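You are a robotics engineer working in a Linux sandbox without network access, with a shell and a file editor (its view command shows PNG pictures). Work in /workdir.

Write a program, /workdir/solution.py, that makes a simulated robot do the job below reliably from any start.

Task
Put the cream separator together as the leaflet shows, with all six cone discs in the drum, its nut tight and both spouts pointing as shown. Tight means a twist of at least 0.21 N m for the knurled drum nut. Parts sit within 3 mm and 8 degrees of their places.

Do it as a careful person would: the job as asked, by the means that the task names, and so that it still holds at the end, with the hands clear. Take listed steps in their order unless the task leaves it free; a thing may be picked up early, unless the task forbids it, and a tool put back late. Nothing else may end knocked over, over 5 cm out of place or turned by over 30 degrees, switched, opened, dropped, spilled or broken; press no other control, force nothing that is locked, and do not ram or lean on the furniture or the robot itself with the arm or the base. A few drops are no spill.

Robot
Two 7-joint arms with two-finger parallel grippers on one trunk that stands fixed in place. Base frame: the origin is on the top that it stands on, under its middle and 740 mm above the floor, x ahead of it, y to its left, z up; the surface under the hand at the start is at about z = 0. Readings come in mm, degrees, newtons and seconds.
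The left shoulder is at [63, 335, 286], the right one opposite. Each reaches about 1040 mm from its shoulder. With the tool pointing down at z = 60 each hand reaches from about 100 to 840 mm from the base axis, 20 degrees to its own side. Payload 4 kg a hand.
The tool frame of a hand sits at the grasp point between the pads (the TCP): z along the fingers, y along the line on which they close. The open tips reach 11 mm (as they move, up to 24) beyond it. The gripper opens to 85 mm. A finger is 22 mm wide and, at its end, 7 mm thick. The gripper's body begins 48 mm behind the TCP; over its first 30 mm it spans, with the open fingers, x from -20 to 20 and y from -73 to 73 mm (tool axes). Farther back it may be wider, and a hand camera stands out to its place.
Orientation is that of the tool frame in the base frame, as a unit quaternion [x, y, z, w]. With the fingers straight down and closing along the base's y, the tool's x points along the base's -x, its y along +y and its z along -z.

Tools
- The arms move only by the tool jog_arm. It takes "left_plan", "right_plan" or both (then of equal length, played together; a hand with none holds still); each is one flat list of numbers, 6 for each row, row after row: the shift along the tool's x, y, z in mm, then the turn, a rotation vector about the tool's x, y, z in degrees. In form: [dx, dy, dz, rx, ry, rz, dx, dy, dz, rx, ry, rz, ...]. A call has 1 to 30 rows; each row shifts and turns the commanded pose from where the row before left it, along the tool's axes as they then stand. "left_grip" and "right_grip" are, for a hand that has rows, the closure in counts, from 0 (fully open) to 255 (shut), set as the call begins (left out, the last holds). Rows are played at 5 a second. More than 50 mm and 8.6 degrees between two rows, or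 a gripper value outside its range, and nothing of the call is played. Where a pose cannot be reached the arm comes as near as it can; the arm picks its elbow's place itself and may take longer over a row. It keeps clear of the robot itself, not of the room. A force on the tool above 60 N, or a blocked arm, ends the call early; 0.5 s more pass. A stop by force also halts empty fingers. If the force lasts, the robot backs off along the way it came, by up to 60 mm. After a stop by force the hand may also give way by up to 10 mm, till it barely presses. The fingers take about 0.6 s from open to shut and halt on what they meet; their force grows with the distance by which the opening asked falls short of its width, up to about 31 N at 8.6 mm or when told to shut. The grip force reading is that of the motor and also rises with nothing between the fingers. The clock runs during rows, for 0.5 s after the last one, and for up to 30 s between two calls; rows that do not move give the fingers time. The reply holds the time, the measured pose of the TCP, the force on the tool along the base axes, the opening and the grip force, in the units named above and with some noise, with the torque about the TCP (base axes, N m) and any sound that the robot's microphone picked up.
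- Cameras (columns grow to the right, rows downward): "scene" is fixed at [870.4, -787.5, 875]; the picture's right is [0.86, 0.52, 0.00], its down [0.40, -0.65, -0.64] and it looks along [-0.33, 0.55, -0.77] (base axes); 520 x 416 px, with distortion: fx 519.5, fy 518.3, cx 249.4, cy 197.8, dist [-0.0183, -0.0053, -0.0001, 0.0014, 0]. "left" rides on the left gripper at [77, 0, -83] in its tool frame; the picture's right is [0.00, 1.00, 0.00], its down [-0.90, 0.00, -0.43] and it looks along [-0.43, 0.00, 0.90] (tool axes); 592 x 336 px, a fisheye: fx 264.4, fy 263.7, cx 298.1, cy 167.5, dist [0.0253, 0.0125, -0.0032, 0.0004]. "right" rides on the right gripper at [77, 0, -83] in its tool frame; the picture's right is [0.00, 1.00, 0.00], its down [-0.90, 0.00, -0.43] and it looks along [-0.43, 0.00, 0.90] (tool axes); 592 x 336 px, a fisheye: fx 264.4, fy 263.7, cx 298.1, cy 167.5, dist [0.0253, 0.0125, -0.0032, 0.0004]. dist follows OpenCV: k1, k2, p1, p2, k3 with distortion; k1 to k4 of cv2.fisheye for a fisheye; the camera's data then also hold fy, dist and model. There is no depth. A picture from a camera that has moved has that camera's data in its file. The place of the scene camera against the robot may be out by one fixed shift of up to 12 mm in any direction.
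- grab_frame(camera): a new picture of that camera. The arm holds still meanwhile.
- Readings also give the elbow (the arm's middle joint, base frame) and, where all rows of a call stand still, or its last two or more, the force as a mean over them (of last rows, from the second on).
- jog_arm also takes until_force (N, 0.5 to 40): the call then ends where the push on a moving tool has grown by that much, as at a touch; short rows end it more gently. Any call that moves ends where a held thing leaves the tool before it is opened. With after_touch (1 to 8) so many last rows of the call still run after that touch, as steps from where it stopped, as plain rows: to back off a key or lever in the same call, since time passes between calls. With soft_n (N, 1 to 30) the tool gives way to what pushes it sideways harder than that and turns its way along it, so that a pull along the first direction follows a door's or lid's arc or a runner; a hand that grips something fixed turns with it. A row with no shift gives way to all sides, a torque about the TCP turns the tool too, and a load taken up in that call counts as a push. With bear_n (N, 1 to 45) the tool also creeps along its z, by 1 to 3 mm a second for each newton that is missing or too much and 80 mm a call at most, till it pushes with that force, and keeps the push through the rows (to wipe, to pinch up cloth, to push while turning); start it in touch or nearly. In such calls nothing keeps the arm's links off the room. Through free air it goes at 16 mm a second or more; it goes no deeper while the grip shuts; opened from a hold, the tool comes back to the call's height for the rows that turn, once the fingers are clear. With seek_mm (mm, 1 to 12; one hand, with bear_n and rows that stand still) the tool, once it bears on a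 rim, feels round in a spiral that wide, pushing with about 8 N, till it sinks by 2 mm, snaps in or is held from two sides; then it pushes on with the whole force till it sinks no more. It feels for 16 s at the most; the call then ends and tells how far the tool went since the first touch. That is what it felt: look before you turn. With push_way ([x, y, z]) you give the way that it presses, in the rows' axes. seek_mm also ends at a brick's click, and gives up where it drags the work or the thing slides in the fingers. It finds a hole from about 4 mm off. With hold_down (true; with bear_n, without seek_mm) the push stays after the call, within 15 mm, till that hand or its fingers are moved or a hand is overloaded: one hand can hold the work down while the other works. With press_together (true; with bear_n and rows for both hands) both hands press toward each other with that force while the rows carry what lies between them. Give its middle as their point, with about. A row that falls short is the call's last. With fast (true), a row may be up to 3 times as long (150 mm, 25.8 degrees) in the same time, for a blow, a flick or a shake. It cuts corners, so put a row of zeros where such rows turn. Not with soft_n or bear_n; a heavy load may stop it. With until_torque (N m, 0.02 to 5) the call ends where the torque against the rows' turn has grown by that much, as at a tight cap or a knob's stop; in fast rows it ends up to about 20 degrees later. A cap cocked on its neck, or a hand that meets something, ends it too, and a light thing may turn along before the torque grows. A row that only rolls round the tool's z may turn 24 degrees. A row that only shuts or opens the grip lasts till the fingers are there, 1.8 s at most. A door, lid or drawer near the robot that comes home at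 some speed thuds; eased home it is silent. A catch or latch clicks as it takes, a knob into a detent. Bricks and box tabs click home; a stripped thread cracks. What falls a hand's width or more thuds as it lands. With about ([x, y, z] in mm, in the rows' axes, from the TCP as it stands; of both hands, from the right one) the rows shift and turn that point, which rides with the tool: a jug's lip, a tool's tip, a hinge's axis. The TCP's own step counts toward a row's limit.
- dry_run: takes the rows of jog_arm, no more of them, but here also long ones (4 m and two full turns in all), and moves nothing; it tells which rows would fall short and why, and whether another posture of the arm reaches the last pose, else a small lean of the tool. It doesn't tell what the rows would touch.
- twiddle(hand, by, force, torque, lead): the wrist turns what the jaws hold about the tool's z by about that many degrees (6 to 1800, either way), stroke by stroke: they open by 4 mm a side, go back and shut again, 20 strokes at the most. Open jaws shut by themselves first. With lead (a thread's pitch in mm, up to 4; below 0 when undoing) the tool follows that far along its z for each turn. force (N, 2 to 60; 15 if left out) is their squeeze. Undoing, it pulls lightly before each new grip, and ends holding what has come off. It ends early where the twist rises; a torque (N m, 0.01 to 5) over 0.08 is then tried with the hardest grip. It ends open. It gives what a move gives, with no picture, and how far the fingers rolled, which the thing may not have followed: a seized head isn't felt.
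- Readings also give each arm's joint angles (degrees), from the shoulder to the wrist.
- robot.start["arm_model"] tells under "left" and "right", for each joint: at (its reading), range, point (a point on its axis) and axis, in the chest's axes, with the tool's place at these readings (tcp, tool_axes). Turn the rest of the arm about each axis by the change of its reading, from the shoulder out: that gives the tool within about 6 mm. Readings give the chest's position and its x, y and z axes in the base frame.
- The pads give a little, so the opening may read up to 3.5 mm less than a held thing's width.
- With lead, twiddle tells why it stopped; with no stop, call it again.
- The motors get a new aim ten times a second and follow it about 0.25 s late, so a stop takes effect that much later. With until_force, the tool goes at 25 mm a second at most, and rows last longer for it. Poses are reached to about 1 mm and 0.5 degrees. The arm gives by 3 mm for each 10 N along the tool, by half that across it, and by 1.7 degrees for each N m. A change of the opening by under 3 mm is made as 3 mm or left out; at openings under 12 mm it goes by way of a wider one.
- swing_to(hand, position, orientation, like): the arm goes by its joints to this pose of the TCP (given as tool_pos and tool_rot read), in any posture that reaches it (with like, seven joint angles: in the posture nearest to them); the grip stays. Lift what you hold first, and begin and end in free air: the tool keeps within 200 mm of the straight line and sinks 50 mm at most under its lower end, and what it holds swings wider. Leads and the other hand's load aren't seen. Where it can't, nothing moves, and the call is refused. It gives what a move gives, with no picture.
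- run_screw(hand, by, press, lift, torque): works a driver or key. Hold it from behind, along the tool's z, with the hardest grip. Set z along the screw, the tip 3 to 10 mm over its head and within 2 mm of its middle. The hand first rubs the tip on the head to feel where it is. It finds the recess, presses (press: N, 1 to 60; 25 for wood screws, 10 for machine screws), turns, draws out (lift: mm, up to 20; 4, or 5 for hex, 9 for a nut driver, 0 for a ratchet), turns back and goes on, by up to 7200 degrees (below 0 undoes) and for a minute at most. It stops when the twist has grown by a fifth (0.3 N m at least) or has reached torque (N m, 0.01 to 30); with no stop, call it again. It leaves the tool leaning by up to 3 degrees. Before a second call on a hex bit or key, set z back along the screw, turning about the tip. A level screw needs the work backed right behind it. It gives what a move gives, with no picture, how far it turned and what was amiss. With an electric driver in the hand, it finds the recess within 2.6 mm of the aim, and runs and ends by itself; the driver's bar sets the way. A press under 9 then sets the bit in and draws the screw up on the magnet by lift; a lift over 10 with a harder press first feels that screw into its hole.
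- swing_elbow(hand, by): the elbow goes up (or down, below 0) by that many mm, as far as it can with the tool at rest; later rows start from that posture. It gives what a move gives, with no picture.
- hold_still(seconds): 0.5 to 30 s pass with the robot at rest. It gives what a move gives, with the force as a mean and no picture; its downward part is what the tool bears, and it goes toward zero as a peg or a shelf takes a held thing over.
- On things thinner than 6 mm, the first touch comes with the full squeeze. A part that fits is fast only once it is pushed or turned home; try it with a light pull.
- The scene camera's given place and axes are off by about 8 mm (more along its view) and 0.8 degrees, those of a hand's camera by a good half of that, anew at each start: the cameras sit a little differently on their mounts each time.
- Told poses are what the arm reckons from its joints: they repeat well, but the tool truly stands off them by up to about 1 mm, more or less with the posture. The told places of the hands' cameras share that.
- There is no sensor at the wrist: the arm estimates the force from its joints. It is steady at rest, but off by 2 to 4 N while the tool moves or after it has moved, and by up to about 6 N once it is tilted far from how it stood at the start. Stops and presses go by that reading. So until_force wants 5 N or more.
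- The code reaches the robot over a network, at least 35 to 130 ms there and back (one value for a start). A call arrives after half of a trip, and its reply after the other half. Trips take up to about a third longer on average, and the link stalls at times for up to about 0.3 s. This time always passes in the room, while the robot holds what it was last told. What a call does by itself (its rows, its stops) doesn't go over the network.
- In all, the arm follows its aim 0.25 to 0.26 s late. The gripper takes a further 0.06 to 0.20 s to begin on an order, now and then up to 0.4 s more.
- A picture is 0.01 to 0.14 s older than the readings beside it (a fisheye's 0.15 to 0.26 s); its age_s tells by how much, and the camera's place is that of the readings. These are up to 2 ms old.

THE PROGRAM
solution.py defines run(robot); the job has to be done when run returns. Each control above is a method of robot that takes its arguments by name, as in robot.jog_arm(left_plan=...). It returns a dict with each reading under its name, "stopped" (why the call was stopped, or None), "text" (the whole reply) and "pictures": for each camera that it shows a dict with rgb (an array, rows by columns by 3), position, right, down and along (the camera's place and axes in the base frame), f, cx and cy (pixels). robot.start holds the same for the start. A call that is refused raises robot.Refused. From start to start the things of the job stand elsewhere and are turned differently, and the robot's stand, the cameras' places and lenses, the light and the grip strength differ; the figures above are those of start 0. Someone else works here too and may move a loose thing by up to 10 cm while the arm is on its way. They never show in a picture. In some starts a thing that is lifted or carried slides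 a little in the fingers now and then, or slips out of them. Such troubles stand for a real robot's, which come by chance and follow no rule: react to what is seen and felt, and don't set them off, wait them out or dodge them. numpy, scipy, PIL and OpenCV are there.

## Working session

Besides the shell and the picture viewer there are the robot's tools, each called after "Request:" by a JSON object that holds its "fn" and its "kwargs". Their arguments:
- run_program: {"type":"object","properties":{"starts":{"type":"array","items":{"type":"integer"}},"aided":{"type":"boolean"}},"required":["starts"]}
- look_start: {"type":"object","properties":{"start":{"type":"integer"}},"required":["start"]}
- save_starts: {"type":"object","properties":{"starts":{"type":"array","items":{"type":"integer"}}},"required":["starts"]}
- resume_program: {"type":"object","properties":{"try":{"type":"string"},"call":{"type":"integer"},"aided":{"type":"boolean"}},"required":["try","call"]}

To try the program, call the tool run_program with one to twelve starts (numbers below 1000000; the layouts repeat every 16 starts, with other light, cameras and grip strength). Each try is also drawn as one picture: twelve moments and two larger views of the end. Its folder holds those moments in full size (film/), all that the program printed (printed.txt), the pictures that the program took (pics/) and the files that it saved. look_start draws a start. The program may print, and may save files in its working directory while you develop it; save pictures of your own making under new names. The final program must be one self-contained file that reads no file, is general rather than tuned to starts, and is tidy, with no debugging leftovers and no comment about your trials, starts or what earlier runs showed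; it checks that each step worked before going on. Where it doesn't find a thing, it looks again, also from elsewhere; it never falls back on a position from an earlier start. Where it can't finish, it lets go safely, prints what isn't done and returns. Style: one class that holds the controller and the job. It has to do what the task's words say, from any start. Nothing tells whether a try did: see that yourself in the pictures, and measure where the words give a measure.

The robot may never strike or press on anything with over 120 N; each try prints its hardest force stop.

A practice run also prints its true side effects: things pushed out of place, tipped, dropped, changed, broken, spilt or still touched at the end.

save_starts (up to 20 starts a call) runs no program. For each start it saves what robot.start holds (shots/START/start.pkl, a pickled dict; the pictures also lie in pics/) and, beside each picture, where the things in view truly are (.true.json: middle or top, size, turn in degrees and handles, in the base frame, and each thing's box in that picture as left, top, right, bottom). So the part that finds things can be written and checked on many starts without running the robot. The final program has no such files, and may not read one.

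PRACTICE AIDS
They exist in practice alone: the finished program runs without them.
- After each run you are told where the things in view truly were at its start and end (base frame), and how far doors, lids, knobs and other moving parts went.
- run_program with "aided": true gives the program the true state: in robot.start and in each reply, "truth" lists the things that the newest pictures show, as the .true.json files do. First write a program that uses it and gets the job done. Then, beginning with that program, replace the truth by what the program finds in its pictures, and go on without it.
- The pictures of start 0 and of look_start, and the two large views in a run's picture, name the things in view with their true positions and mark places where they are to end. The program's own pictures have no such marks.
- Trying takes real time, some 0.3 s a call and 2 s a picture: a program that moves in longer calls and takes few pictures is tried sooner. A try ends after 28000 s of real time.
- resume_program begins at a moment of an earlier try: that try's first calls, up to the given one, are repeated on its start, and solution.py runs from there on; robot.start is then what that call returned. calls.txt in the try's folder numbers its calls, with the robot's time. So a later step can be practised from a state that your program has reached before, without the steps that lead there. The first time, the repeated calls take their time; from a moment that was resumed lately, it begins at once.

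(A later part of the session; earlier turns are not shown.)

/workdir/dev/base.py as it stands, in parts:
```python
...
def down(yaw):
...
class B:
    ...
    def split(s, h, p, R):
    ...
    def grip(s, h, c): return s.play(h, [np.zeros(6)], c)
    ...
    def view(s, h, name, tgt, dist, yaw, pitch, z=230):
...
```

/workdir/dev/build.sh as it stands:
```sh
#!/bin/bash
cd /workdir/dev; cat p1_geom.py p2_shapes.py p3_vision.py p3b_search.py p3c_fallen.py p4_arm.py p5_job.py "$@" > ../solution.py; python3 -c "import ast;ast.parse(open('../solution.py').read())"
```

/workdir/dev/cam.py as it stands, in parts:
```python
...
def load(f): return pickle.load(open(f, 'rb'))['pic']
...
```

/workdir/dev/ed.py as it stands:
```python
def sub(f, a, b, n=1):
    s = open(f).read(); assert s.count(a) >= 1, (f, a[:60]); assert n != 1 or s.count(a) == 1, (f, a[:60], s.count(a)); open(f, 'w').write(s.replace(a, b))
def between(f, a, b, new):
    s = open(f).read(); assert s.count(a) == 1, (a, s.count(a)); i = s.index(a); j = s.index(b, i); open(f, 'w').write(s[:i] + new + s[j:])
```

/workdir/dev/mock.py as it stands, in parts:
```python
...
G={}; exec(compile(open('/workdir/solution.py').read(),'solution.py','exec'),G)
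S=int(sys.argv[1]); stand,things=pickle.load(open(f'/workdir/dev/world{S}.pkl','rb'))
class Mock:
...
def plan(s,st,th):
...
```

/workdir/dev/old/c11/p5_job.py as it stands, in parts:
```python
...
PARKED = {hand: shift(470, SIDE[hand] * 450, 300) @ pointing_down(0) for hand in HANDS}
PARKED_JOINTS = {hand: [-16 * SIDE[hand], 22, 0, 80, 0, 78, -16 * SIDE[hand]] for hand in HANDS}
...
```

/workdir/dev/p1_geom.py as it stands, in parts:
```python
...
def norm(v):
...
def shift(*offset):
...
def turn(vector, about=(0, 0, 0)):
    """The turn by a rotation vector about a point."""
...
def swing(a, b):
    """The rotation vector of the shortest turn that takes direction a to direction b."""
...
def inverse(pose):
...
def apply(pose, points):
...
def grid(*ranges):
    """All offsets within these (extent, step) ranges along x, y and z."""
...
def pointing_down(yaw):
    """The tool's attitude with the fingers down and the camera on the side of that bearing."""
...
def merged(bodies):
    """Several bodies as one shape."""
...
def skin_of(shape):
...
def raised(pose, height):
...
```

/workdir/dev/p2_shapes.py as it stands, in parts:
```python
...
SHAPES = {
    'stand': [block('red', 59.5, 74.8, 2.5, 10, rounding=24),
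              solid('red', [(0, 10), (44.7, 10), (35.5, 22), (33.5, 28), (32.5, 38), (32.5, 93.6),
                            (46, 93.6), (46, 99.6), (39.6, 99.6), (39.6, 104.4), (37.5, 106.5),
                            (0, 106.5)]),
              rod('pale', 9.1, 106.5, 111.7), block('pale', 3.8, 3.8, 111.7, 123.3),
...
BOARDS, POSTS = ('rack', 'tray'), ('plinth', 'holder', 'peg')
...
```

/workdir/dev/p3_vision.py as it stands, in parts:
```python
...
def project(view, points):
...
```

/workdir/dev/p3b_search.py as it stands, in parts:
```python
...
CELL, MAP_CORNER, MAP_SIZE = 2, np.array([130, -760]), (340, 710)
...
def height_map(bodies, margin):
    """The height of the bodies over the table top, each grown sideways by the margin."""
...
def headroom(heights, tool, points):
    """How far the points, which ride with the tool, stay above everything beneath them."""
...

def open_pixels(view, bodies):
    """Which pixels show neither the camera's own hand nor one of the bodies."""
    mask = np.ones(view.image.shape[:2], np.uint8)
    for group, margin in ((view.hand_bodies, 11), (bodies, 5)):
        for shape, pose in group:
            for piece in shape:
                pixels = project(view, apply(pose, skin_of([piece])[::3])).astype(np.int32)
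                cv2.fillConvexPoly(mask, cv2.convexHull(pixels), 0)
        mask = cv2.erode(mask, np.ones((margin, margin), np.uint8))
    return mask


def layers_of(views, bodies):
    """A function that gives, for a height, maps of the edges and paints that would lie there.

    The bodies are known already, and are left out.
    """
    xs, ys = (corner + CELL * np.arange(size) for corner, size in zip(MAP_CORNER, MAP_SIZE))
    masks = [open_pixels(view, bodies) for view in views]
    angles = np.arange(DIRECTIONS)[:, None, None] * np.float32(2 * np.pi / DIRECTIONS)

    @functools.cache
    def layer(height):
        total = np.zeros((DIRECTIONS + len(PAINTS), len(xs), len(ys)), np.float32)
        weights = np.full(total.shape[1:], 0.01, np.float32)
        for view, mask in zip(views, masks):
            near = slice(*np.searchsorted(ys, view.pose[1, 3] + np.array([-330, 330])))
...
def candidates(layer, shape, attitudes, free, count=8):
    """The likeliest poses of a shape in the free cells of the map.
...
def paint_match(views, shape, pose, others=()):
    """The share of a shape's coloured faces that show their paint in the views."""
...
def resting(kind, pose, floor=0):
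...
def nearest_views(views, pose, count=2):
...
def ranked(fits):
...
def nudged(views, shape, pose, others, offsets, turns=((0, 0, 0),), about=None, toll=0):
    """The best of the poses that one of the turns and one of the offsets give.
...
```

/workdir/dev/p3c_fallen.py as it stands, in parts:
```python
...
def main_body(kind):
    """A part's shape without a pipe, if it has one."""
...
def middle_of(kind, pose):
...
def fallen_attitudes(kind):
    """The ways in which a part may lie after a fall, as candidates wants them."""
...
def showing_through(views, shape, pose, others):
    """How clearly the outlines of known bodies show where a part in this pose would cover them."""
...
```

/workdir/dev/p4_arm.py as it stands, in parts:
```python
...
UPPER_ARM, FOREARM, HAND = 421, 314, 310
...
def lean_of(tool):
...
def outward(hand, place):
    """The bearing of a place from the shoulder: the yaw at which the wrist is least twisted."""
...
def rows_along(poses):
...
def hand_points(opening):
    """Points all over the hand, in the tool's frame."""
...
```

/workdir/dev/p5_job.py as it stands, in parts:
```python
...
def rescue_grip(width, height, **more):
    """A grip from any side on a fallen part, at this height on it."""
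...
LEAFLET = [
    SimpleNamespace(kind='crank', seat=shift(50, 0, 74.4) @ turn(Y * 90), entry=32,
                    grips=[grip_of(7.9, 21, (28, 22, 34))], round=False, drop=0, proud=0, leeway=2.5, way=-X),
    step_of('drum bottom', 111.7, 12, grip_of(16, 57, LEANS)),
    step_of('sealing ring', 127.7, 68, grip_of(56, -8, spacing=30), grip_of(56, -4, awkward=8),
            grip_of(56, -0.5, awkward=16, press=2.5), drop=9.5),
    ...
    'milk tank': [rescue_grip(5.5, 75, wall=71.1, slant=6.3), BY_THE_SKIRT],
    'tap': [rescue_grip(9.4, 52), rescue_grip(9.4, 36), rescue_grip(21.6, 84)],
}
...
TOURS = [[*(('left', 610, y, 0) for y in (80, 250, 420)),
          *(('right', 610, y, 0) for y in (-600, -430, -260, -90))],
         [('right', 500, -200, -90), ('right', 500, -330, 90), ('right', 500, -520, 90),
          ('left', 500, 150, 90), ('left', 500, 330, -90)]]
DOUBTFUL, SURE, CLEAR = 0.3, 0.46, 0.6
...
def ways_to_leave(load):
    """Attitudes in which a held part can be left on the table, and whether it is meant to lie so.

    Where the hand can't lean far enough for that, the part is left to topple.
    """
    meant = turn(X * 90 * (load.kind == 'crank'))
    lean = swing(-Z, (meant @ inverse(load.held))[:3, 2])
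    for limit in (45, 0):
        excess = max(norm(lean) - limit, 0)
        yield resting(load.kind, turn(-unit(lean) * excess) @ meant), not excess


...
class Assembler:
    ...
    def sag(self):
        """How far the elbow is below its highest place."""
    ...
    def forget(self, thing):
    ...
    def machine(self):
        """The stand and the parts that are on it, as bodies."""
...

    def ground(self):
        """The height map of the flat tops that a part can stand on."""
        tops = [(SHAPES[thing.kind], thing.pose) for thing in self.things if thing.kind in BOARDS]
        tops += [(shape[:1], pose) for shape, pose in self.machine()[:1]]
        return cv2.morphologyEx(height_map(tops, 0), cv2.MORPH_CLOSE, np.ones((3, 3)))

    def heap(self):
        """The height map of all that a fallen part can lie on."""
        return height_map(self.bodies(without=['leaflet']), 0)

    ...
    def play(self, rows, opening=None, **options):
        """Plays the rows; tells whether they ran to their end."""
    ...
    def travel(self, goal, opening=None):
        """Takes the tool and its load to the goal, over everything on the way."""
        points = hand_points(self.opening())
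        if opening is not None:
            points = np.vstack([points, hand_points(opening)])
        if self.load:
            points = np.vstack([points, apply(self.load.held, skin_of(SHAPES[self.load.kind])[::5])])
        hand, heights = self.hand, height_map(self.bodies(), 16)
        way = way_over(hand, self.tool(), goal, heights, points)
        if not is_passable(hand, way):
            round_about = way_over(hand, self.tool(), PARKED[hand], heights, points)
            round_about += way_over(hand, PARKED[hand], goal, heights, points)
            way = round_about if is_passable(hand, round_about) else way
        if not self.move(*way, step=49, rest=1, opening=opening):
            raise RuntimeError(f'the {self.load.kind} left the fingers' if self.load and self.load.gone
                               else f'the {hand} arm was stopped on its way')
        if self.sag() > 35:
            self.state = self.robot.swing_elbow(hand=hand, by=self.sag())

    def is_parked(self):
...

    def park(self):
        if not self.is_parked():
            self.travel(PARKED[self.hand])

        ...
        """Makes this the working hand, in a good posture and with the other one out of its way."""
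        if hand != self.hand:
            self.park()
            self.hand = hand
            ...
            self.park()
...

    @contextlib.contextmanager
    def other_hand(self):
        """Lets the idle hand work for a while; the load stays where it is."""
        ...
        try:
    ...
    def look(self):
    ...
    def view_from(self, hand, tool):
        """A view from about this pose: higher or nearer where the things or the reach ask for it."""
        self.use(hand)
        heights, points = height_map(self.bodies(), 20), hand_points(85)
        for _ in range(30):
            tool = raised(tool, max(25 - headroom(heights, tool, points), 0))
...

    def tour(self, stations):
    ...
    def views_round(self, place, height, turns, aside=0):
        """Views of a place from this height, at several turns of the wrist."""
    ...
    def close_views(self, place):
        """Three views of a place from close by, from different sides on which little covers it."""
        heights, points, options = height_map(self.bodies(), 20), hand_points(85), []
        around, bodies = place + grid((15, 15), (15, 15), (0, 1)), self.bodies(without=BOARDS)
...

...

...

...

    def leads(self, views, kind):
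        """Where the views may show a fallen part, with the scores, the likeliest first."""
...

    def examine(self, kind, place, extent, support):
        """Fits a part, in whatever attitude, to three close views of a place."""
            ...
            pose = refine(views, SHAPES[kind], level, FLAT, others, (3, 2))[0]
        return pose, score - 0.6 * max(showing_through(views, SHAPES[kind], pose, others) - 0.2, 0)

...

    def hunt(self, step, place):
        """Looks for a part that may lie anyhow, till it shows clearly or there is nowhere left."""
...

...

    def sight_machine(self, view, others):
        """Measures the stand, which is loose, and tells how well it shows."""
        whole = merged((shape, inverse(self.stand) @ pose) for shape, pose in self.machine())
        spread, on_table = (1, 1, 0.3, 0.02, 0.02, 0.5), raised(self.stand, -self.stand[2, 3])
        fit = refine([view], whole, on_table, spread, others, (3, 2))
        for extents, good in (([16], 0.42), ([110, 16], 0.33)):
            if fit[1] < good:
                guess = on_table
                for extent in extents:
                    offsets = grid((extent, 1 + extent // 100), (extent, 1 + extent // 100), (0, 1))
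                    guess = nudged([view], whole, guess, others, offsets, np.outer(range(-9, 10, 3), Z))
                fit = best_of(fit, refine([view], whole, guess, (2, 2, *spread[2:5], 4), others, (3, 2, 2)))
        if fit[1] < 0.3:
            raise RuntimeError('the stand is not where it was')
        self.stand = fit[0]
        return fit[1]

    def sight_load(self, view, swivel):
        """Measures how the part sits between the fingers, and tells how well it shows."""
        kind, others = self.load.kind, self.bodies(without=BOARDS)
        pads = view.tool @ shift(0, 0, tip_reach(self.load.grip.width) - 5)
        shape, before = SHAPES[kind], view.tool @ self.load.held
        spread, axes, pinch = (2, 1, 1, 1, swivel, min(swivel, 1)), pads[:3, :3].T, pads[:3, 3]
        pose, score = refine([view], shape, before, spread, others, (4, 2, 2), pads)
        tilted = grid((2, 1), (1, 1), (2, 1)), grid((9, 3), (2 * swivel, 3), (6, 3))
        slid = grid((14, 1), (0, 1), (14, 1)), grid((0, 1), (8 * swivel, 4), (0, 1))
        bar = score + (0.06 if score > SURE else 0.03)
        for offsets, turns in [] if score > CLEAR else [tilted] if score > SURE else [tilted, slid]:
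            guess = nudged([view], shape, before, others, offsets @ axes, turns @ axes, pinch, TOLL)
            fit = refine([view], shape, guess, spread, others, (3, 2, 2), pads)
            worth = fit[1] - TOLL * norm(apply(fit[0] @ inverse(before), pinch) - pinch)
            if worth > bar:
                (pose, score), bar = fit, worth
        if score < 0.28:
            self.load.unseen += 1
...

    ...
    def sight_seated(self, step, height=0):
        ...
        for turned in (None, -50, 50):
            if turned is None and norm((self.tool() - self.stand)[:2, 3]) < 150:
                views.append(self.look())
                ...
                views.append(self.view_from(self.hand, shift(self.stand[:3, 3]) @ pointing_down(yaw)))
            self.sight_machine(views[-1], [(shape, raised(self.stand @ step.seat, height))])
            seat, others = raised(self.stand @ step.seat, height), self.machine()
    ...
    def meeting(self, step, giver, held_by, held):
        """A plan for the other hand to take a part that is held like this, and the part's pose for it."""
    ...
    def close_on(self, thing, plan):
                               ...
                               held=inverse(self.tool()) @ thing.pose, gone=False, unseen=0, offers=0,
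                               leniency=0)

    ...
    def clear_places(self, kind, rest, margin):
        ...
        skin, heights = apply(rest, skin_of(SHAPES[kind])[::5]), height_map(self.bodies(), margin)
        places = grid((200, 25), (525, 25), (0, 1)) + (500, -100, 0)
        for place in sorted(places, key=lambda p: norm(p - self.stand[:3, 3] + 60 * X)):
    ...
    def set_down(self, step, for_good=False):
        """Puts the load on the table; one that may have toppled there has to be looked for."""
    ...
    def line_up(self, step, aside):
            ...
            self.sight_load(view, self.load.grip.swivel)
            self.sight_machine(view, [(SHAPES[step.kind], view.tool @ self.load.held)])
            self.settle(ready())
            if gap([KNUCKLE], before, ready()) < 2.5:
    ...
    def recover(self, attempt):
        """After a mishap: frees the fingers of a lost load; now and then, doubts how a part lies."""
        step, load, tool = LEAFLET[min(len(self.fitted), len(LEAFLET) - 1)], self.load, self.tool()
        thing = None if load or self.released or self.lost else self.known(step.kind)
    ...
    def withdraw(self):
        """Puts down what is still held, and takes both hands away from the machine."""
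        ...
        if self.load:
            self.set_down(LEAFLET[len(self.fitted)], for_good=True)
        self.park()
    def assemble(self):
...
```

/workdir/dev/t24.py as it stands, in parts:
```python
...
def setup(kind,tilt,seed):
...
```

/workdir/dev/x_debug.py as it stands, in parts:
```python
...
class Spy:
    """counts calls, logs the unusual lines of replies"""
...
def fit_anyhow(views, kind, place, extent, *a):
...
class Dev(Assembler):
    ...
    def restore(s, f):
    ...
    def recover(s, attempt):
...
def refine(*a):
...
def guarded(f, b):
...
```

```bash
cd /workdir/dev; export OMP_NUM_THREADS=1 OPENBLAS_NUM_THREADS=1; cat > /tmp/e1.py <<'E'
import sys; sys.path.insert(0,'/workdir/dev')
from ed import *
J='p5_job.py'
# F1
sub(J,'''    def ground(self):
''','''    def current_step(self):
        return LEAFLET[min(len(self.fitted), len(LEAFLET) - 1)]

    def obstacles(self, margin):
        """The height map to keep above; a part that was let go or lost may be on its seat."""
        step, bodies = self.current_step(), self.bodies()
        if self.released or self.lost:
            bodies.append((SHAPES[step.kind], raised(self.stand @ step.seat, step.proud + 6)))
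        return height_map(bodies, margin)

    def ground(self):
''')
sub(J,"hand, heights = self.hand, height_map(self.bodies(), 16)","hand, heights = self.hand, self.obstacles(16)")
sub(J,"heights, points = height_map(self.bodies(), 20), hand_points(85)\n","heights, points = self.obstacles(20), hand_points(85)\n")
sub(J,"heights, points, options = height_map(self.bodies(), 20), hand_points(85), []","heights, points, options = self.obstacles(20), hand_points(85), []")
sub(J,"step, load, tool = LEAFLET[min(len(self.fitted), len(LEAFLET) - 1)], self.load, self.tool()","step, load, tool = self.current_step(), self.load, self.tool()")
sub(J,"self.set_down(LEAFLET[len(self.fitted)], for_good=True)","self.set_down(self.current_step(), for_good=True)")
# F2
between(J,"    def park(self):","    @contextlib.contextmanager",'''    def is_tangled(self):
        """Whether the arm has left the posture that all plans assume: elbow up, wrist bent down."""
        joints = np.array(self.state[f'{self.hand}_joint angles'])
        return self.sag() > 35 or joints[5] < 0 or np.abs(joints).max() > 172

    def park(self):
        try:
            if not self.is_parked():
                self.travel(PARKED[self.hand])
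        except RuntimeError:
            if 'out of reach' not in self.state['text']:
                raise
            self.unfold()

    def swing_to(self, pose):
        self.state = self.robot.swing_to(
            hand=self.hand, position=pose[:3, 3].tolist(), like=PARKED_JOINTS[self.hand],
            orientation=Rotation.from_matrix(pose[:3, :3]).as_quat().tolist())

    def unfold(self):
        """Swings the arm to its parking place and posture, if need be by way of a straight wrist."""
        try:
            self.swing_to(PARKED[self.hand])
        except self.robot.Refused:
            tool = self.tool()
            wrist = apply(tool, -HAND * Z)
            bend = swing(tool[:3, 2], wrist - self.state[f'{self.hand}_elbow'])
            self.play(rows_along([turn(share * bend, wrist) @ tool for share in np.linspace(0, 0.85, 16)]))
            self.swing_to(self.tool())
            self.swing_to(PARKED[self.hand])

    def use(self, hand):
        """Makes this the working hand, in a good posture and with the other one out of its way."""
        if hand != self.hand:
            self.park()
            self.hand = hand
        if self.is_tangled():
            self.park()
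            self.unfold()

''')
# F5
between(J,"    def sight_machine(self, view, others):","    def sight_load",'''    def sight_machine(self, view, others):
        """Measures the stand, which is loose, and tells how well it shows: 0 if it does not."""
        whole = merged((shape, inverse(self.stand) @ pose) for shape, pose in self.machine())
        spread, on_table = (1, 1, 0.3, 0.02, 0.02, 0.5), raised(self.stand, -self.stand[2, 3])
        pose, score = refine([view], whole, on_table, spread, others, (3, 2))
        for extents, good in (([16], 0.42), ([110, 16], 0.33)):
            if score < good:
                guess = on_table
                for extent in extents:
                    offsets = grid(*[(extent, 1 + extent // 100)] * 2, (0, 1))
                    guess = nudged([view], whole, guess, others, offsets, np.outer(range(-9, 10, 3), Z))
                moved, shown = refine([view], whole, guess, (2, 2, *spread[2:5], 4), others, (3, 2, 2))
                if shown > max(score, 0.4):
                    pose, score = moved, shown
        if score < DOUBTFUL:
            return 0
        self.stand = pose
        return score

    def find_machine(self):
        """Measures the stand with the hand that is empty."""
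        self.park()
        with self.other_hand():
            for turned in (0, -70, 70):
                if self.sight_machine(self.view_of_stand(turned), []) > 0.4:
                    return self.park()
            self.park()
        raise RuntimeError('the stand is not where it was')

    def view_of_stand(self, turned):
        yaw = outward(self.hand, self.stand[:3, 3]) + turned
        return self.view_from(self.hand, shift(self.stand[:3, 3]) @ pointing_down(yaw))

''')
between(J,"            if turned is None and norm((self.tool() - self.stand)[:2, 3]) < 150:","            self.sight_machine(views[-1]",'''            at_hand = turned is None and norm((self.tool() - self.stand)[:2, 3]) < 150
            views.append(self.look() if at_hand else self.view_of_stand(turned or 0))
''')
sub(J,'''            self.sight_machine(view, [(SHAPES[step.kind], view.tool @ self.load.held)])
''','''            shown = self.sight_machine(view, [(SHAPES[step.kind], view.tool @ self.load.held)])
            if not (shown or self.load.blind):
                self.find_machine()
                self.load.blind = True
                raise RuntimeError(f'the stand did not show past the {step.kind}')
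''')
sub(J,"leniency=0)","leniency=0, blind=False)")
# F3
between(J,"    def leads(self, views, kind):","    def examine(",'''    def leads(self, views, kind, done):
        """Places, other than those that are done, where the views may show a fallen part."""
        others, supports = self.bodies(without=BOARDS), [self.ground(), self.heap()]
        covers, free = [(SHAPES['stand'][1:], self.stand), *others[1:]], np.ones(MAP_SIZE, bool)
        free[:50] = free[-20:] = False
        layer, doubtful = layers_of(views, covers, self.tops()), []

        def is_new(pose):
            return all(norm((middle_of(kind, pose) - old)[:2]) > 12 for old in done)

        for guess in filter(is_new, candidates(layer, main_body(kind), fallen_attitudes(kind), free)):
            nearest = nearest_views(views, guess, 3)
            pose, score = fit_anyhow(nearest, kind, middle_of(kind, guess), 18, supports, others)
            if score > CLEAR and is_new(pose):
                yield middle_of(kind, pose)
            elif score > DOUBTFUL:
                doubtful.append((pose, score))
        yield from (middle_of(kind, pose) for pose, _ in ranked(doubtful)[:3] if is_new(pose))

''')
between(J,"        return pose, score - 0.6 * max(showing_through","    def hunt(",'''        if kind == 'sealing ring':
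            score *= min(0.4 + 2 * paint_match(views, SHAPES[kind], pose, others), 1)
        return pose, score - 0.6 * max(showing_through(views, SHAPES[kind], pose, others) - 0.2, 0)

    def likely_spots(self, step, place):
        """Where a lost part may be: on the machine, round the place of its loss, then all over."""
        seat, ground, done = raised(self.stand @ step.seat, step.proud), self.ground(), []
        level = apply(seat, skin_of(SHAPES[step.kind]))[:, 2].min()
        on_machine = middle_of(step.kind, seat), 36, np.full(MAP_SIZE, level)
        over_machine = norm((place - seat[:3, 3])[:2]) < 60
        if over_machine:
            yield on_machine
        for stations in (None, *TOURS):
            views = self.tour(stations) if stations else self.views_round(place, 250, (-120, 0, 120), 50)
            for lead in self.leads(views, step.kind, done):
                done.append(lead)
                yield lead, 10, ground
            if not (stations or over_machine):
                yield np.r_[place[:2], 25], 36, ground
                yield on_machine

''')
between(J,"    def ground(self):","    def heap(",'''    def tops(self):
        """The flat bodies that a part can stand on."""
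        return [*((SHAPES[thing.kind], thing.pose) for thing in self.things if thing.kind in BOARDS),
                *((shape[:1], pose) for shape, pose in self.machine()[:1])]

    def ground(self):
        return cv2.morphologyEx(height_map(self.tops(), 0), cv2.MORPH_CLOSE, np.ones((3, 3)))

''')
S='p3b_search.py'
sub(S,'''def open_pixels(view, bodies):
    """Which pixels show neither the camera's own hand nor one of the bodies."""''','''def open_pixels(view, bodies, boards):
    """Which pixels show neither the camera's own hand, nor one of the bodies, nor a board's edge."""''')
sub(S,'''np.uint8))
    return mask
''','''np.uint8))
    for (piece,), pose in boards:
        edges = project(view, apply(pose @ piece.pose, piece.creases))
        cv2.polylines(mask, list(edges.round().astype(np.int32)), True, 0, 3)
    return mask
''')
sub(S,"def layers_of(views, bodies):","def layers_of(views, bodies, boards=()):")
sub(S,"The bodies are known already, and are left out.","The bodies and the boards' edges are known already, and are left out.")
sub(S,"open_pixels(view, bodies) for","open_pixels(view, bodies, boards) for")
# F4, F7
sub(J,"""    'tap': [rescue_grip(9.4, 52), rescue_grip(9.4, 36), rescue_grip(21.6, 84)],""","""    'tap': [rescue_grip(21.6, 84, leans=range(-55, 56, 5), to_seat=True),
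            *(rescue_grip(9.4, height) for height in (52, 36, 26, 16)), rescue_grip(21.6, 84)],""")
between(J,"    meant = turn(X * 90 * (load.kind == 'crank'))","    lean = swing(-Z, (meant",'''    if load.kind == 'tap':
        lying = [turn(X * 85) @ turn(Z * spin) for spin in range(0, 360, 10)]
        yield resting('tap', min(lying, key=lambda pose: lean_of(pose @ inverse(load.held)))), False
    meant = turn(X * 90 * (load.kind == 'crank'))
''')
sub(J,"places = grid((200, 25), (525, 25), (0, 1)) + (500, -100, 0)","places = grid((175, 25), (500, 25), (0, 1)) + (475, -75, 0)")
E
python3 /tmp/e1.py && ./build.sh x_debug.py r_all.py && cat mock.py | head -50
```

```text
"""kinematic stand-in: catches crashes only"""
import sys, os, pickle, glob, numpy as np
from scipy.spatial.transform import Rotation
G={}; exec(compile(open('/workdir/solution.py').read(),'solution.py','exec'),G)
S=int(sys.argv[1]); stand,things=pickle.load(open(f'/workdir/dev/world{S}.pkl','rb'))
class Mock:
    Refused=type('Refused',(Exception,),{})
    def __init__(s,d):
        s.s=pickle.load(open('/workdir/shots/4/start.pkl','rb')); s.pic={h:pickle.load(open(f'{d}/{h[0]}_over0.pkl','rb'))['pic'] for h in('left','right')}
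        s.s.update(stopped=None,text=''); s.start=dict(s.s); s.rows=0
    def pose(s,h):
        p=G['shift'](s.s[h+'_tool_pos']); p[:3,:3]=Rotation.from_quat(s.s[h+'_tool_rot']).as_matrix(); return p
    def jog_arm(s,**k):
        for h in('left','right'):
            if h+'_plan' in k:
                p=s.pose(h); R=np.reshape(k[h+'_plan'],(-1,6)); assert len(R)<=30
                for r in R:
                    assert np.linalg.norm(r[:3])<=50 and (np.linalg.norm(r[3:])<=8.6 or np.linalg.norm(r[3:5])<1e-6 and abs(r[5])<=24),r
                    p=p@G['motion'](r)
                    if G['slack'](h,p)<-2: print('SLACK',h,round(G['slack'](h,p)),p[:3,3].round())
                s.s[h+'_elbow']=G['elbow_for'](h,p)[0]; s.s[h+'_tool_pos']=list(p[:3,3]); s.s[h+'_tool_rot']=Rotation.from_matrix(p[:3,:3]).as_quat(); s.s['time']+=.2*len(R)+.6
                if h+'_grip' in k: s.s[h+'_opening']=85.3-.3345*k[h+'_grip'] if k[h+'_grip']<255 else W[0]; s.s[h+'_finger_force']=.5
        return dict(s.s,stopped=None)
    def grab_frame(s,camera):
        P=dict(s.pic[camera]); c=s.pose(camera)@G['MOUNT']; P.update(position=c[:3,3],right=c[:3,0],down=c[:3,1],along=c[:3,2],rgb=np.full_like(P['rgb'],128))
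        return dict(s.s,pictures={camera:P})
    def swing_elbow(s, **k): return s.jog_arm(**{k["hand"] + "_plan": [0] * 6})
    def swing_to(s,hand,position,orientation,**k): s.s[hand+'_tool_pos']=position; s.s[hand+'_tool_rot']=orientation; s.s[hand+'_elbow']=[0,0,900]; return dict(s.s)
    def twiddle(s,**k): return dict(s.s,stopped='rose to the torque',**{'fingers rolled':3})
    def __getattr__(s,n): return lambda **k: dict(s.s)
W=[0]; _plan=G['Assembler'].plan
def plan(s,st,th):
    p=_plan(s,st,th)
    if p and not s.load: W[0]=p.grip.width
    return p
G['Assembler'].plan=plan; G['aimed']=lambda v,k,p,o:(p,.6)
B=[]; A=G['Assembler']; init=A.__init__
A.__init__=lambda s,r:(init(s,r),B.append(s))[0]
G['mount_from_pads']=lambda v:G['MOUNT']; G['slide']=lambda v,sh,p,o,*a,**k:-np.linalg.norm(o,axis=1)
G['nudged']=lambda v,sh,p,*a,**k:G['raised'](p,8) if len(a[1])==7*7*19 else p
G['refine']=lambda v,sh,p,*a,**k:(p,.6); G['calibrate']=lambda v,st,m:(m,st)
G['candidates']=lambda l,sh,*a,**k:[stand if sh is G['SHAPES']['stand'] else [t.pose for t in things if G['SHAPES'][t.kind] is sh or t.kind=='rack' and sh is G['SHAPES']['full rack']][0]]
G['other_attitudes']=lambda v,k,g,o:[g]
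os.makedirs('/tmp/mock',exist_ok=True); os.chdir('/tmp/mock'); G['run'](Mock('/workdir/runs/006_start4'))
```

```bash
cd /workdir/dev; export OMP_NUM_THREADS=1 OPENBLAS_NUM_THREADS=1; python3 mock.py 6 2>&1 | tail -3; time python3 t24.py 10 tap; cat > t40.py <<'E'
"""offline: plans for a tap that lies in the tank"""
exec(open('/workdir/dev/t24.py').read().split("def one")[0])
def one(seed):
    rng=np.random.default_rng(seed); b,st,th=setup('tap',85,seed); b.forget(th)
    H=height_map(b.bodies(),0); skin=skin_of(SHAPES['tap'])[::3]
    # a stable rest: lowest centre of mass near a random start
    from scipy.optimize import minimize
    def pose_of(x):
        p=shift(b.stand[:3,3]+[x[0],x[1],0])@turn(Z*x[2])@turn(X*x[3])@shift(0,0,-58)
        return raised(p,-headroom(H,p,skin))
    x=np.r_[rng.normal(0,12,2),rng.uniform(0,360),rng.uniform(60,110)]; z=lambda x:apply(pose_of(x),Z*58)[2]
    for _ in range(600):
        y=x+rng.normal(0,1,4)*[1,1,2,2]
        if z(y)<z(x): x=y
    th.pose=pose_of(x); b.things.append(th); t0=time.time(); p=b.plan(st,th)
    d=f'tilt{x[3]:.0f} z{z(x):.0f} '
    if not p: return d+'NONE'
    b.forget(th); b.hand=p.hand
    m=p.direct or b.meeting(st,p.hand,p.grip,inverse(p.grasp))
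    return d+f'{p.hand[0]}{p.grip.width}/{p.grip.tips} w{lean_of(th.pose@p.grasp):.0f} '+('seat' if p.direct else 'H' if m else 'T')+f' {time.time()-t0:.0f}s'
with Pool(2) as P: print(' | '.join(P.map(one,range(16),1)))
E
python3 t40.py
```

```text
17 fitted; finished ; t 449.4000000000001 ['skim milk spout needed another grip.']
tap 85 r22 w45>seat 2s | r9 w15>H22 m27 w59,59 5s | r9 w17>H22 m22 w60,60 3s | NONE(d125 drag0) | l9 w8>H22 m36 w77,43 4s | r9 w7>H22 m31 w40,40 3s | r9 w6>H22 m24 w45,45 3s | r9 w29>H22 m31 w63,63 5s | r9 w7>H22 m34 w35,66 4s | r22 w30>seat 3s
tilt110 z264 r9.4/36 w0 H 5s | tilt101 z262 r9.4/36 w1 H 4s | tilt99 z259 r9.4/36 w9 H 4s | tilt97 z296 r9.4/52 w23 H 4s | tilt107 z264 r9.4/36 w3 H 4s | tilt102 z261 l9.4/26 w26 H 5s | tilt110 z264 r9.4/36 w14 H 4s | tilt109 z265 r9.4/52 w1 H 5s | tilt115 z285 l9.4/52 w5 H 4s | tilt111 z264 l9.4/36 w11 H 5s | tilt91 z263 r9.4/26 w19 H 4s | tilt92 z260 l9.4/26 w12 H 5s | tilt87 z261 r9.4/26 w7 H 4s | tilt71 z268 r9.4/52 w17 H 4s | tilt104 z266 l9.4/52 w4 H 5s | tilt84 z259 NONE
real	0m18.919s
user	0m34.400s
sys	0m0.084s
```

```bash
cd /workdir/dev; cat > r_res2.py <<'E'
def run(robot):
    A = robot.start['time'] < 200
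    LEAFLET[:] = [LEAFLET[k] for k in ((0,) if A else (11,))]
    b = Dev(Spy(robot)); b.restore('/workdir/runs/050_start132/snap83.pkl' if A else '/workdir/runs/050_start133/snap80.pkl'); b.load.blind = False
    def go():
        b.recover(1); b.assemble(); b.withdraw()
    guarded(go, b)
E
./build.sh x_debug.py r_res2.py
```

```text
(no output)
```

Request:
{"fn": "resume_program", "kwargs": {"try": "050_start132", "call": 83, "aided": true}}

```text
start 132: the program ran to its end; ended at 333 s after 86 calls; force stops 0; side effects: none; picture: runs/051_start132/film.png
truly, at the start (base frame, mm): separator stand middle [520.0, -75.0, 62.0], turned 90.0 degrees; crank middle [422.0, 150.0, 21.0], turned 88.0 degrees; drum bottom middle [471.0, -412.0, 52.0], turned 47.0 degrees; sealing ring middle [515.0, -321.0, 24.0], turned 90.0 degrees; cone disc middle [676.0, -405.0, 29.0], turned 90.0 degrees; cone disc middle [675.0, -320.0, 29.0], turned 90.0 degrees; cone disc middle [675.0, -235.0, 29.0], turned 90.0 degrees; cone disc middle [596.0, -406.0, 29.0], turned 90.0 degrees; cone disc middle [595.0, -321.0, 29.0], turned 90.0 degrees; cone disc middle [595.0, -236.0, 29.0], turned 90.0 degrees; drum hood middle [673.0, -74.0, 25.0], turned 31.0 degrees; skim milk spout middle [632.0, 171.0, 44.0], turned 38.0 degrees; cream spout middle [527.0, 180.0, 31.0], turned 138.0 degrees; float chamber middle [652.0, 369.0, 31.0], turned -144.0 degrees; float middle [410.0, -288.0, 24.0], turned 84.0 degrees; milk tank middle [446.0, 315.0, 53.0], turned 88.0 degrees
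truly, at the end (base frame, mm): separator stand middle [520.0, -75.0, 62.0], turned 90.0 degrees; crank middle [520.0, -2.0, 47.0], turned 90.0 degrees; drum bottom middle [471.0, -412.0, 52.0], turned 47.0 degrees; sealing ring middle [515.0, -321.0, 24.0], turned 90.0 degrees; cone disc middle [676.0, -405.0, 29.0], turned 90.0 degrees; cone disc middle [675.0, -320.0, 29.0], turned 90.0 degrees; cone disc middle [675.0, -235.0, 29.0], turned 90.0 degrees; cone disc middle [596.0, -406.0, 29.0], turned 90.0 degrees; cone disc middle [595.0, -321.0, 29.0], turned 90.0 degrees; cone disc middle [595.0, -236.0, 29.0], turned 90.0 degrees; drum hood middle [673.0, -74.0, 25.0], turned 31.0 degrees; skim milk spout middle [632.0, 171.0, 44.0], turned 38.0 degrees; cream spout middle [527.0, 180.0, 31.0], turned 138.0 degrees; float chamber middle [652.0, 369.0, 31.0], turned -144.0 degrees; float middle [410.0, -288.0, 24.0], turned 84.0 degrees; milk tank middle [446.0, 315.0, 53.0], turned 88.0 degrees
1 fitted; finished ; t 332.5 ['stand did not show past the crank.']
```

Request:
{"fn": "resume_program", "kwargs": {"try": "050_start133", "call": 80, "aided": true}}

```text
start 133: the program ran to its end; ended at 350 s after 49 calls; force stops 0; side effects: none; picture: runs/052_start133/film.png
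truly, at the start (base frame, mm): separator stand middle [509.0, -79.0, 62.0], turned 93.0 degrees; crank middle [431.0, 137.0, 21.0], turned 92.0 degrees; drum bottom middle [401.0, -429.0, 52.0], turned 8.0 degrees; sealing ring middle [505.0, -320.0, 24.0], turned 90.0 degrees; cone disc middle [665.0, -405.0, 29.0], turned 90.0 degrees; cone disc middle [665.0, -320.0, 29.0], turned 90.0 degrees; cone disc middle [665.0, -235.0, 29.0], turned 90.0 degrees; cone disc middle [585.0, -405.0, 29.0], turned 90.0 degrees; cone disc middle [585.0, -320.0, 29.0], turned 90.0 degrees; cone disc middle [585.0, -235.0, 29.0], turned 90.0 degrees; drum hood middle [690.0, -108.0, 25.0], turned 127.0 degrees; skim milk spout middle [638.0, 173.0, 44.0], turned 42.0 degrees; cream spout middle [533.0, 175.0, 31.0], turned 142.0 degrees; float chamber middle [632.0, 433.0, 26.0], turned 9.0 degrees; float middle [498.0, -436.0, 24.0], turned 54.0 degrees; milk tank middle [491.0, 398.0, 51.0], turned 5.0 degrees
truly, at the end (base frame, mm): separator stand middle [509.0, -79.0, 62.0], turned 93.0 degrees; crank middle [431.0, 137.0, 21.0], turned 92.0 degrees; drum bottom middle [401.0, -429.0, 52.0], turned 8.0 degrees; sealing ring middle [505.0, -320.0, 24.0], turned 90.0 degrees; cone disc middle [665.0, -405.0, 29.0], turned 90.0 degrees; cone disc middle [665.0, -320.0, 29.0], turned 90.0 degrees; cone disc middle [665.0, -235.0, 29.0], turned 90.0 degrees; cone disc middle [585.0, -405.0, 29.0], turned 90.0 degrees; cone disc middle [585.0, -320.0, 29.0], turned 90.0 degrees; cone disc middle [585.0, -235.0, 29.0], turned 90.0 degrees; drum hood middle [690.0, -108.0, 25.0], turned 127.0 degrees; skim milk spout middle [530.0, -102.0, 134.0], turned 93.0 degrees;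 cream spout middle [533.0, 175.0, 31.0], turned 142.0 degrees; float chamber middle [632.0, 433.0, 26.0], turned 9.0 degrees; float middle [498.0, -436.0, 24.0], turned 54.0 degrees; milk tank middle [491.0, 398.0, 51.0], turned 5.0 degrees
1 fitted; finished ; t 350.2 ['skim milk spout needed another grip.', 'skim milk spout left the fingers.']
```

```bash
cd /workdir/dev; sed 's/  */ /g' ../runs/051_start132/log.txt | cut -c1-200 | head -60; echo;  sed 's/  */ /g' ../runs/052_start133/log.txt | cut -c1-200 | head -50
```

```text
 trouble r pos [501.1, 19.1, 50.6] open 8.1 40.2 q [73, 62, 11, 117, -64, -58, -4] elb -4 n 83
 ['T[521.0, 34.0, 45.0] y92.0 t0 z[7.0, 83.0]']
== snap 83 t=195.5 cpu=0 trouble
 unfold r pos [469.5, -449.7, 299.8] open 8.1 39.7 q [11, 18, 38, 88, -12, 76, 28] elb -7 n 85
 unfolded r pos [470.2, -450.2, 300.4] open 8.1 39.7 q [0, 17, 22, 88, -6, 76, 23] elb -2 n 86
-- 0 crank
 held 0.65 d [ 0.1 -0. -0. ] [ 0.2 0.2 -0.1] open 8.1 p0089_r_crank ['T[521.0, 42.0, 43.0] y91.0 t1 z[5.0, 82.0]'] [523.6 7.6 72.9]
 stand 0.30 d [ 0.1 0.1 -0.1] yaw 91.3 ['T[520.0, -75.0, 62.0] y90.0 t0 z[0.0, 124.0]']
 ![91] stopped in row 4 (right hand): touch
 push short 36.2 off [-1.6 36.1 0.9] F [-1.2, 2.3, -0.3] n 91
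 held 0.63 d [ 0.1 -0.2 -0.3] [-0.2 0.5 -0.2] open 8.1 p0093_r_crank ['T[522.0, 33.0, 44.0] y91.0 t1 z[6.0, 83.0]'] [524.3 -1.1 74. ]
 stand 0.30 d [ 0.1 -0.2 -0.1] yaw 91.1 ['T[520.0, -75.0, 62.0] y90.0 t0 z[0.0, 124.0]']
 ![95] stopped in row 3 (right hand): touch
 push short 36.5 off [-1.2 36.5 0.5] F [-1.6, 0.8, 0.7] n 95
 held 0.62 d [-0. -0.1 -0. ] [-0.1 0.1 -0. ] open 8.1 p0097_r_crank ['T[522.0, 34.0, 44.0] y90.0 t1 z[6.0, 83.0]'] [524.2 -1. 73.7]
 stand 0.30 d [ 0.1 -0.3 0. ] yaw 91.0 ['T[520.0, -75.0, 62.0] y90.0 t0 z[0.0, 124.0]']
 ![99] stopped in row 3 (right hand): touch
 push short 38.0 off [-0.4 38. 0.4] F [-1.2, 1.8, 0.0] n 99
 held 0.62 d [-0.1 0.1 0.1] [-0.1 -0.1 0.1] open 8.1 p0101_r_crank ['T[523.0, 33.0, 44.0] y90.0 t1 z[6.0, 82.0]'] [524.7 -2.1 73.3]
 stand 0.30 d [-0.1 -0.1 -0. ] yaw 90.9 ['T[520.0, -75.0, 62.0] y90.0 t0 z[0.0, 124.0]']
 ![104] stopped in row 3 (right hand): touch
 push short 36.0 off [-1.4 36. 0.7] F [-2.0, 1.8, -0.6] n 104
 held 0.63 d [-0. -0. -0.] [-0.2 0. -0.1] open 8.1 p0106_r_crank ['T[522.0, 33.0, 45.0] y90.0 t1 z[7.0, 83.0]'] [524.5 -2. 74.1]
 stand 0.31 d [-0.3 0.3 -0.1] yaw 90.9 ['T[520.0, -75.0, 62.0] y90.0 t0 z[0.0, 124.0]']
 ![109] stopped in row 3 (right hand): touch
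 push short 37.8 off [-0.8 37.8 -0.3] F [-3.3, 3.4, -0.2] n 109
 held 0.61 d [-0. 0. -0.] [-0. -0.1 0.1] open 8.1 p0111_r_crank ['T[522.0, 33.0, 46.0] y91.0 t1 z[8.0, 85.0]'] [524.7 -1.2 75.3]
 stand 0.31 d [-0.1 0.4 0. ] yaw 90.8 ['T[520.0, -75.0, 62.0] y90.0 t0 z[0.0, 124.0]']
 ![114] stopped in row 3 (right hand): touch
 push short 36.7 off [-1.2 36.7 -0.2] F [-2.3, 2.8, -1.7] n 114
 held 0.62 d [-0. 0. 0.] [-0. -0.1 0. ] open 8.1 p0116_r_crank ['T[521.0, 34.0, 45.0] y90.0 t1 z[6.0, 83.0]'] [523.6 -0.8 73.8]
 stand 0.00 d [0. 0. 0.] yaw 90.8 ['T[520.0, -75.0, 62.0] y90.0 t0 z[0.0, 124.0]']
 stand 0.68 d [-5.1 3.3 0.3] yaw 89.7 ['T[520.0, -75.0, 62.0] y90.0 t0 z[0.0, 124.0]']
Trying again: the stand did not show past the crank.
 trouble r pos [470.3, -449.6, 299.5] open 8.1 39.2 q [4, 17, 28, 88, -8, 75, 25] elb -4 n 121
 ['T[475.0, -436.0, 277.0] y90.0 t68 z[253.0, 302.0]']
== snap 121 t=261.6 cpu=15 trouble
-- 0 crank
 held 0.63 d [0. 0.1 0.1] [ 0.2 -0.1 0.1] open 8.1 p0124_r_crank ['T[518.0, 45.0, 47.0] y90.0 t1 z[9.0, 86.0]'] [519.8 10.3 76.4]
 stand 0.00 d [0. 0. 0.] yaw 89.7 ['T[520.0, -75.0, 62.0] y90.0 t0 z[0.0, 124.0]']
 ![126] stopped in row 4 (right hand): touch
 push short 33.5 off [-0.1 33.5 0.2] F [0.2, 2.0, -1.1] n 126
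 held 0.64 d [-0. -0.1 0.1] [ 0. -0. -0.1] open 8.1 p0128_r_crank ['T[519.0, 37.0, 45.0] y89.0 t1 z[7.0, 83.0]'] [520.1 2.4 74.2]
 stand 0.00 d [0. 0. 0.] yaw 89.7 ['T[520.0, -75.0, 62.0] y90.0 t0 z[0.0, 124.0]']
 ![130] stopped in row 4 (right hand): touch
 push short 33.4 off [ 1. 33.4 -0.2] F [-0.1, 3.4, -0.6] n 130
 held 0.62 d [ 0. -0. 0.] [ 0.1 -0.1 -0.1] open 8.1 p0132_r_crank ['T[519.0, 37.0, 46.0] y90.0 t1 z[7.0, 84.0]'] [520.4 2.1 74.6]
 stand 0.00 d [0. 0. 0.] yaw 89.7 ['T[520.0, -75.0, 62.0] y90.0 t0 z[0.0, 124.0]']
 ![134] stopped in row 4 (right hand): touch
 push short 32.1 off [ 0.2 32.1 1.8] F [-0.5, 2.4, 0.2] n 134
 held 0.63 d [ 0. -0.1 -0.1] [-0. 0.1 -0. ] open 8.1 p0136_r_crank ['T[521.0, 37.0, 43.0] y89.0 t1 z[4.0, 81.0]'] [522. 2.2 72. ]
 stand 0.00 d [0. 0. 0.] yaw 89.7 ['T[520.0, -75.0, 62.0] y90.0 t0 z[0.0, 124.0]']
 ![138] stopped in row 4 (right hand): touch
 push short 31.9 off [ 0.1 31.9 0. ] F [-1.6, 1.5, -1.5] n 138
 held 0.63 d [0. 0. 0.1] [ 0.1 -0.2 0. ] open 8.1 p0140_r_crank ['T[518.0, 37.0, 46.0] y89.0 t1 z[8.0, 84.0]'] [519.8 2.5 75.5]
 stand 0.00 d [0. 0. 0.] yaw 89.7 ['T[520.0, -75.0, 62.0] y90.0 t0 z[0.0, 124.0]']
 ![142] stopped in row 7 (right hand): touch
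 push short 18.1 off [ 0.1 18.1 1.3] F [-0.6, 1.5, 2.5] n 142
 held 0.62 d [ 0. 0. -0.] [0.1 0.1 0. ] open 8.1 p0144_r_crank ['T[520.0, 38.0, 45.0] y89.0 t1 z[7.0, 83.0]'] [522. 3.7 74.3]
 stand 0.00 d [0. 0. 0.] yaw 89.7 ['T[520.0, -75.0, 62.0] y90.0 t0 z[0.0, 124.0]']

 trouble r pos [433.4, -31.1, 473.9] open 8.8 33.0 q [-4, -13, -21, 125, -97, 33, -23] elb -2 n 80
 ['T[435.0, 0.0, 409.0] y-22.0 t71 z[318.0, 500.0]']
== snap 80 t=223.4 cpu=0 trouble
 ![81] left hand out of reach, approached as far as the arm can: row 2 (row 2: joint 6, 7 at its end (1 is at the shoulder); short by 9.0 mm and 0.0 degrees)
 ![82] left hand out of reach, approached as far as the arm can: row 1 (row 1: joint 6, 7 at its end (1 is at the shoulder); short by 12.0 mm and 6.0 degrees)
 unfold l pos [385.8, 290.0, 406.3] open 79.2 0.0 q [-39, 76, -170, 114, 65, 118, 174] elb -313 n 82
 unfolded l pos [470.0, 449.8, 299.9] open 79.2 0.1 q [-34, 18, -24, 87, 7, 75, 9] elb -5 n 83
-- 0 skim milk spout
 SET DOWN
 plan right merit 53.4 wide 85 grip 79.4/62.5 lean 0 [350. -50. 75.4] z[ 0. -0.] yaw 40.0
 place [350. -50. 0.] z[0. 0.] yaw 40.0 tilt 0 tool [311. -47. 78.7] z[-0.1 -0.1] yaw 84.7
 ![86] stopped in row 6 (right hand): touch
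 push short 7.7 off [-0.2 0.3 7.7] F [-0.3, 1.1, -1.2] n 86
Trying again: the skim milk spout needed another grip.
 trouble r pos [311.9, -46.6, 138.8] open 20.8 0.0 q [13, 31, -49, 112, 31, 50, 5] elb -28 n 88
 ['T[366.0, -33.0, 34.0] y171.0 t0 z[0.0, 68.0]']
== snap 88 t=247.0 cpu=1 trouble
-- 0 skim milk spout
 plan right merit 53.4 wide 85 grip 79.4/62.5 lean 0 [350. -50. 75.4] z[ 0. -0.] yaw 40.0
 fit skim milk spout 0.74 [349.9 -49.6 0.2] z[0. 0.] yaw 38.2
 moved 4.0 loc p0090_r_skim_milk_spout ['T[366.0, -33.0, 34.0] y171.0 t0 z[0.0, 68.0]']
 push short 0.8 off [-0.6 -0.2 0.8] F [0.4, 1.9, -2.3] n 92
 shut 78.4
 picked r pos [349.9, -49.3, 107.8] open 78.4 32.6 q [19, 33, -34, 110, 26, 44, -26] elb -16 n 96
 ![97] stopped in row 5 (right hand): the held thing left the tool; the commanded pose is now the measured one
Trying again: the skim milk spout left the fingers.
 trouble r pos [400.8, -62.6, 200.6] open 8.3 2.3 q [16, 26, -31, 97, 15, 60, -35] elb -9 n 97
 ['T[315.0, -86.0, 34.0] y157.0 t0 z[0.0, 68.0]']
== snap 97 t=259.4 cpu=2 trouble
-- 0 skim milk spout
 HUNT [401. -63. 125.]
 anyhow e18 0.75 [296. -99. 40.] tilt 1
 anyhow e10 0.79 [296. -99. 39.] tilt 0
 examined 0.79 p0114_l_skim_milk_spout
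 found [295.7 -99.4 0.4] z[0.1 0.3] yaw 27.0 tilt 0 ['T[315.0, -86.0, 34.0] y157.0 t0 z[0.0, 68.0]']
 plan right merit 52.3 wide 85 grip 79.4/62.5 lean 0 [295.8 -99. 75.8] z[-0.1 -0.3] yaw 72.0
 moved 2.4 loc p0117_r_skim_milk_spout ['T[315.0, -86.0, 34.0] y157.0 t0 z[0.0, 68.0]']
 push short 0.2 off [-0.3 -0.1 0.2] F [0.4, 1.9, -2.2] n 119
 shut 78.4
 picked r pos [295.2, -97.3, 108.4] open 78.4 32.9 q [16, 26, -36, 123, 25, 38, 1] elb -13 n 121
 held 0.62 d [-0.1 -0.3 0.2] [-0.1 -0.2 0.2] open 78.4 p0123_r_skim_milk_spout ['T[530.0, -104.0, 242.0] y92.0 t0 z[208.0, 276.0]'] [510.7 -91.4 208.7]
 stand 0.67 d [-0.3 0.7 -0.4] yaw 93.3 ['T[509.0, -79.0, 62.0] y93.0 t0 z[0.0, 124.0]']
 push short 2.4 off [1.2 0.5 2.4] F [0.8, 1.4, -0.1] n 125
 stand 0.61 d [-0.1 0.3 -0. ] yaw 93.7 ['T[509.0, -79.0, 62.0] y93.0 t0 z[0.0, 124.0]']
 check 0.81 [0.3 0.3 0.8] z[0.2 0.3] yaw 0.1 misfit 1.0 p0128_r_skim_milk_spout ['T[530.0, -102.0, 134.0] y93.0 t0 z[100.0, 168.0]']
== snap 128 t=347.1 cpu=31 skim milk spout
```

```bash
cd /workdir/dev; export OMP_NUM_THREADS=1 OPENBLAS_NUM_THREADS=1; python3 pv.py 051_start132 128 049_start123:41 full; grep -c "push short" ../runs/051_start132/log.txt; grep -h "plan.*grip 7.9" ../runs/04[69]_*/log.txt | awk '{print $2,$4}' | sort | uniq -c
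```

```text
16
      1 left 43.6
      1 left 45.6
      1 left 46.7
      2 left 52.1
      1 left 52.2
      3 left 52.3
      4 left 52.4
      1 left 52.6
      3 left 52.7
      2 left 52.8
      1 left 52.9
      2 left 53.0
      2 right 52.2
      1 right 52.4
```

View /workdir/v/a.png

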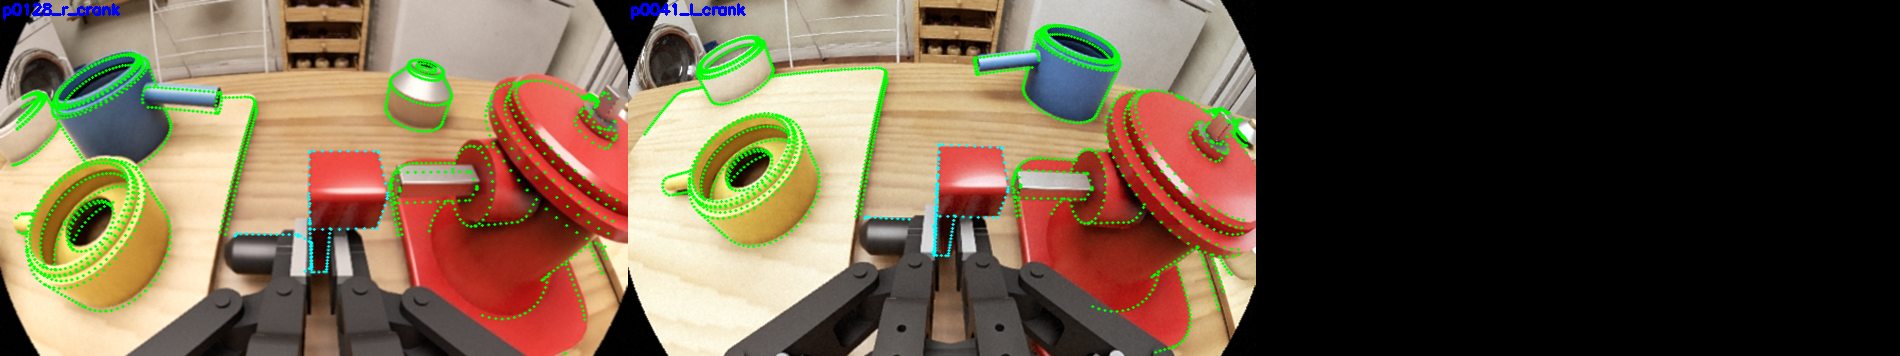

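```bash
cd /workdir/dev; cat t34.py; cd ../runs; for d in 046_* 049_* 050_*; do awk -v d=$d '/^-- /{on=($0 ~ /crank/)} on && /plan.*grip 7.9/{h=substr($2,1,1)} on && /push short/ && held{n++} on && /^  held/{held=1} on && /^  stand/{if(!s)s=$2} END{if(n)printf "%s:%s%d(%s) ", substr(d,10), h, n, s}' $d/log.txt; done
```

```text
import glob,pickle,re,numpy as np
for d in sorted(glob.glob('/workdir/runs/04[69]*')+glob.glob('/workdir/runs/037*')+glob.glob('/workdir/runs/05*')):
    try: L=open(d+'/log.txt').read()
    except: continue
    seg=L[L.index('-- 0 crank'):L.index('-- 1 drum')] if '-- 1 drum' in L else ''
    pushes=re.findall(r'stand .*\n(?:   !.*\n)?  push short (\S+)',seg)
    zs=[]
    for m in re.finditer(r'== snap (\d+) .*cpu=\d+ (.*)',L):
        if m[2] in('survey','crank','drum bottom','drum hood','cream spout','milk tank','tap'):
            try: zs.append(round(float(pickle.load(open(f'{d}/snap{m[1]}.pkl','rb'))['stand'][2,3]),1))
            except Exception as e: zs.append('?')
    print(d[-12:],pushes,zs)
102:l2(0.63) 103:l1(0.70) 104:r1(0.62) 105:l1(0.60) 106:l1(0.65) 107:l1(0.67) 108:l1(0.64) 109:l4(0.60) 110:l1(0.66) 111:l2(0.63) 112:l2(0.68) 113:l1(0.66) 114:l1(0.67) 115:l2(0.45) 116:l1(0.60) 117:l1(0.62) 118:l1(0.63) 119:l2(0.58) 120:r1(0.62) 121:l1(0.64) 122:l2(0.61) 123:l14(0.61) 124:l1(0.50) 125:r2(0.46) 126:l1(0.55) 127:l1(0.68) 128:l1(0.55) 130:l1(0.62) 131:l1(0.58) 132:r3(0.31) 134:l4(0.63) 
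```

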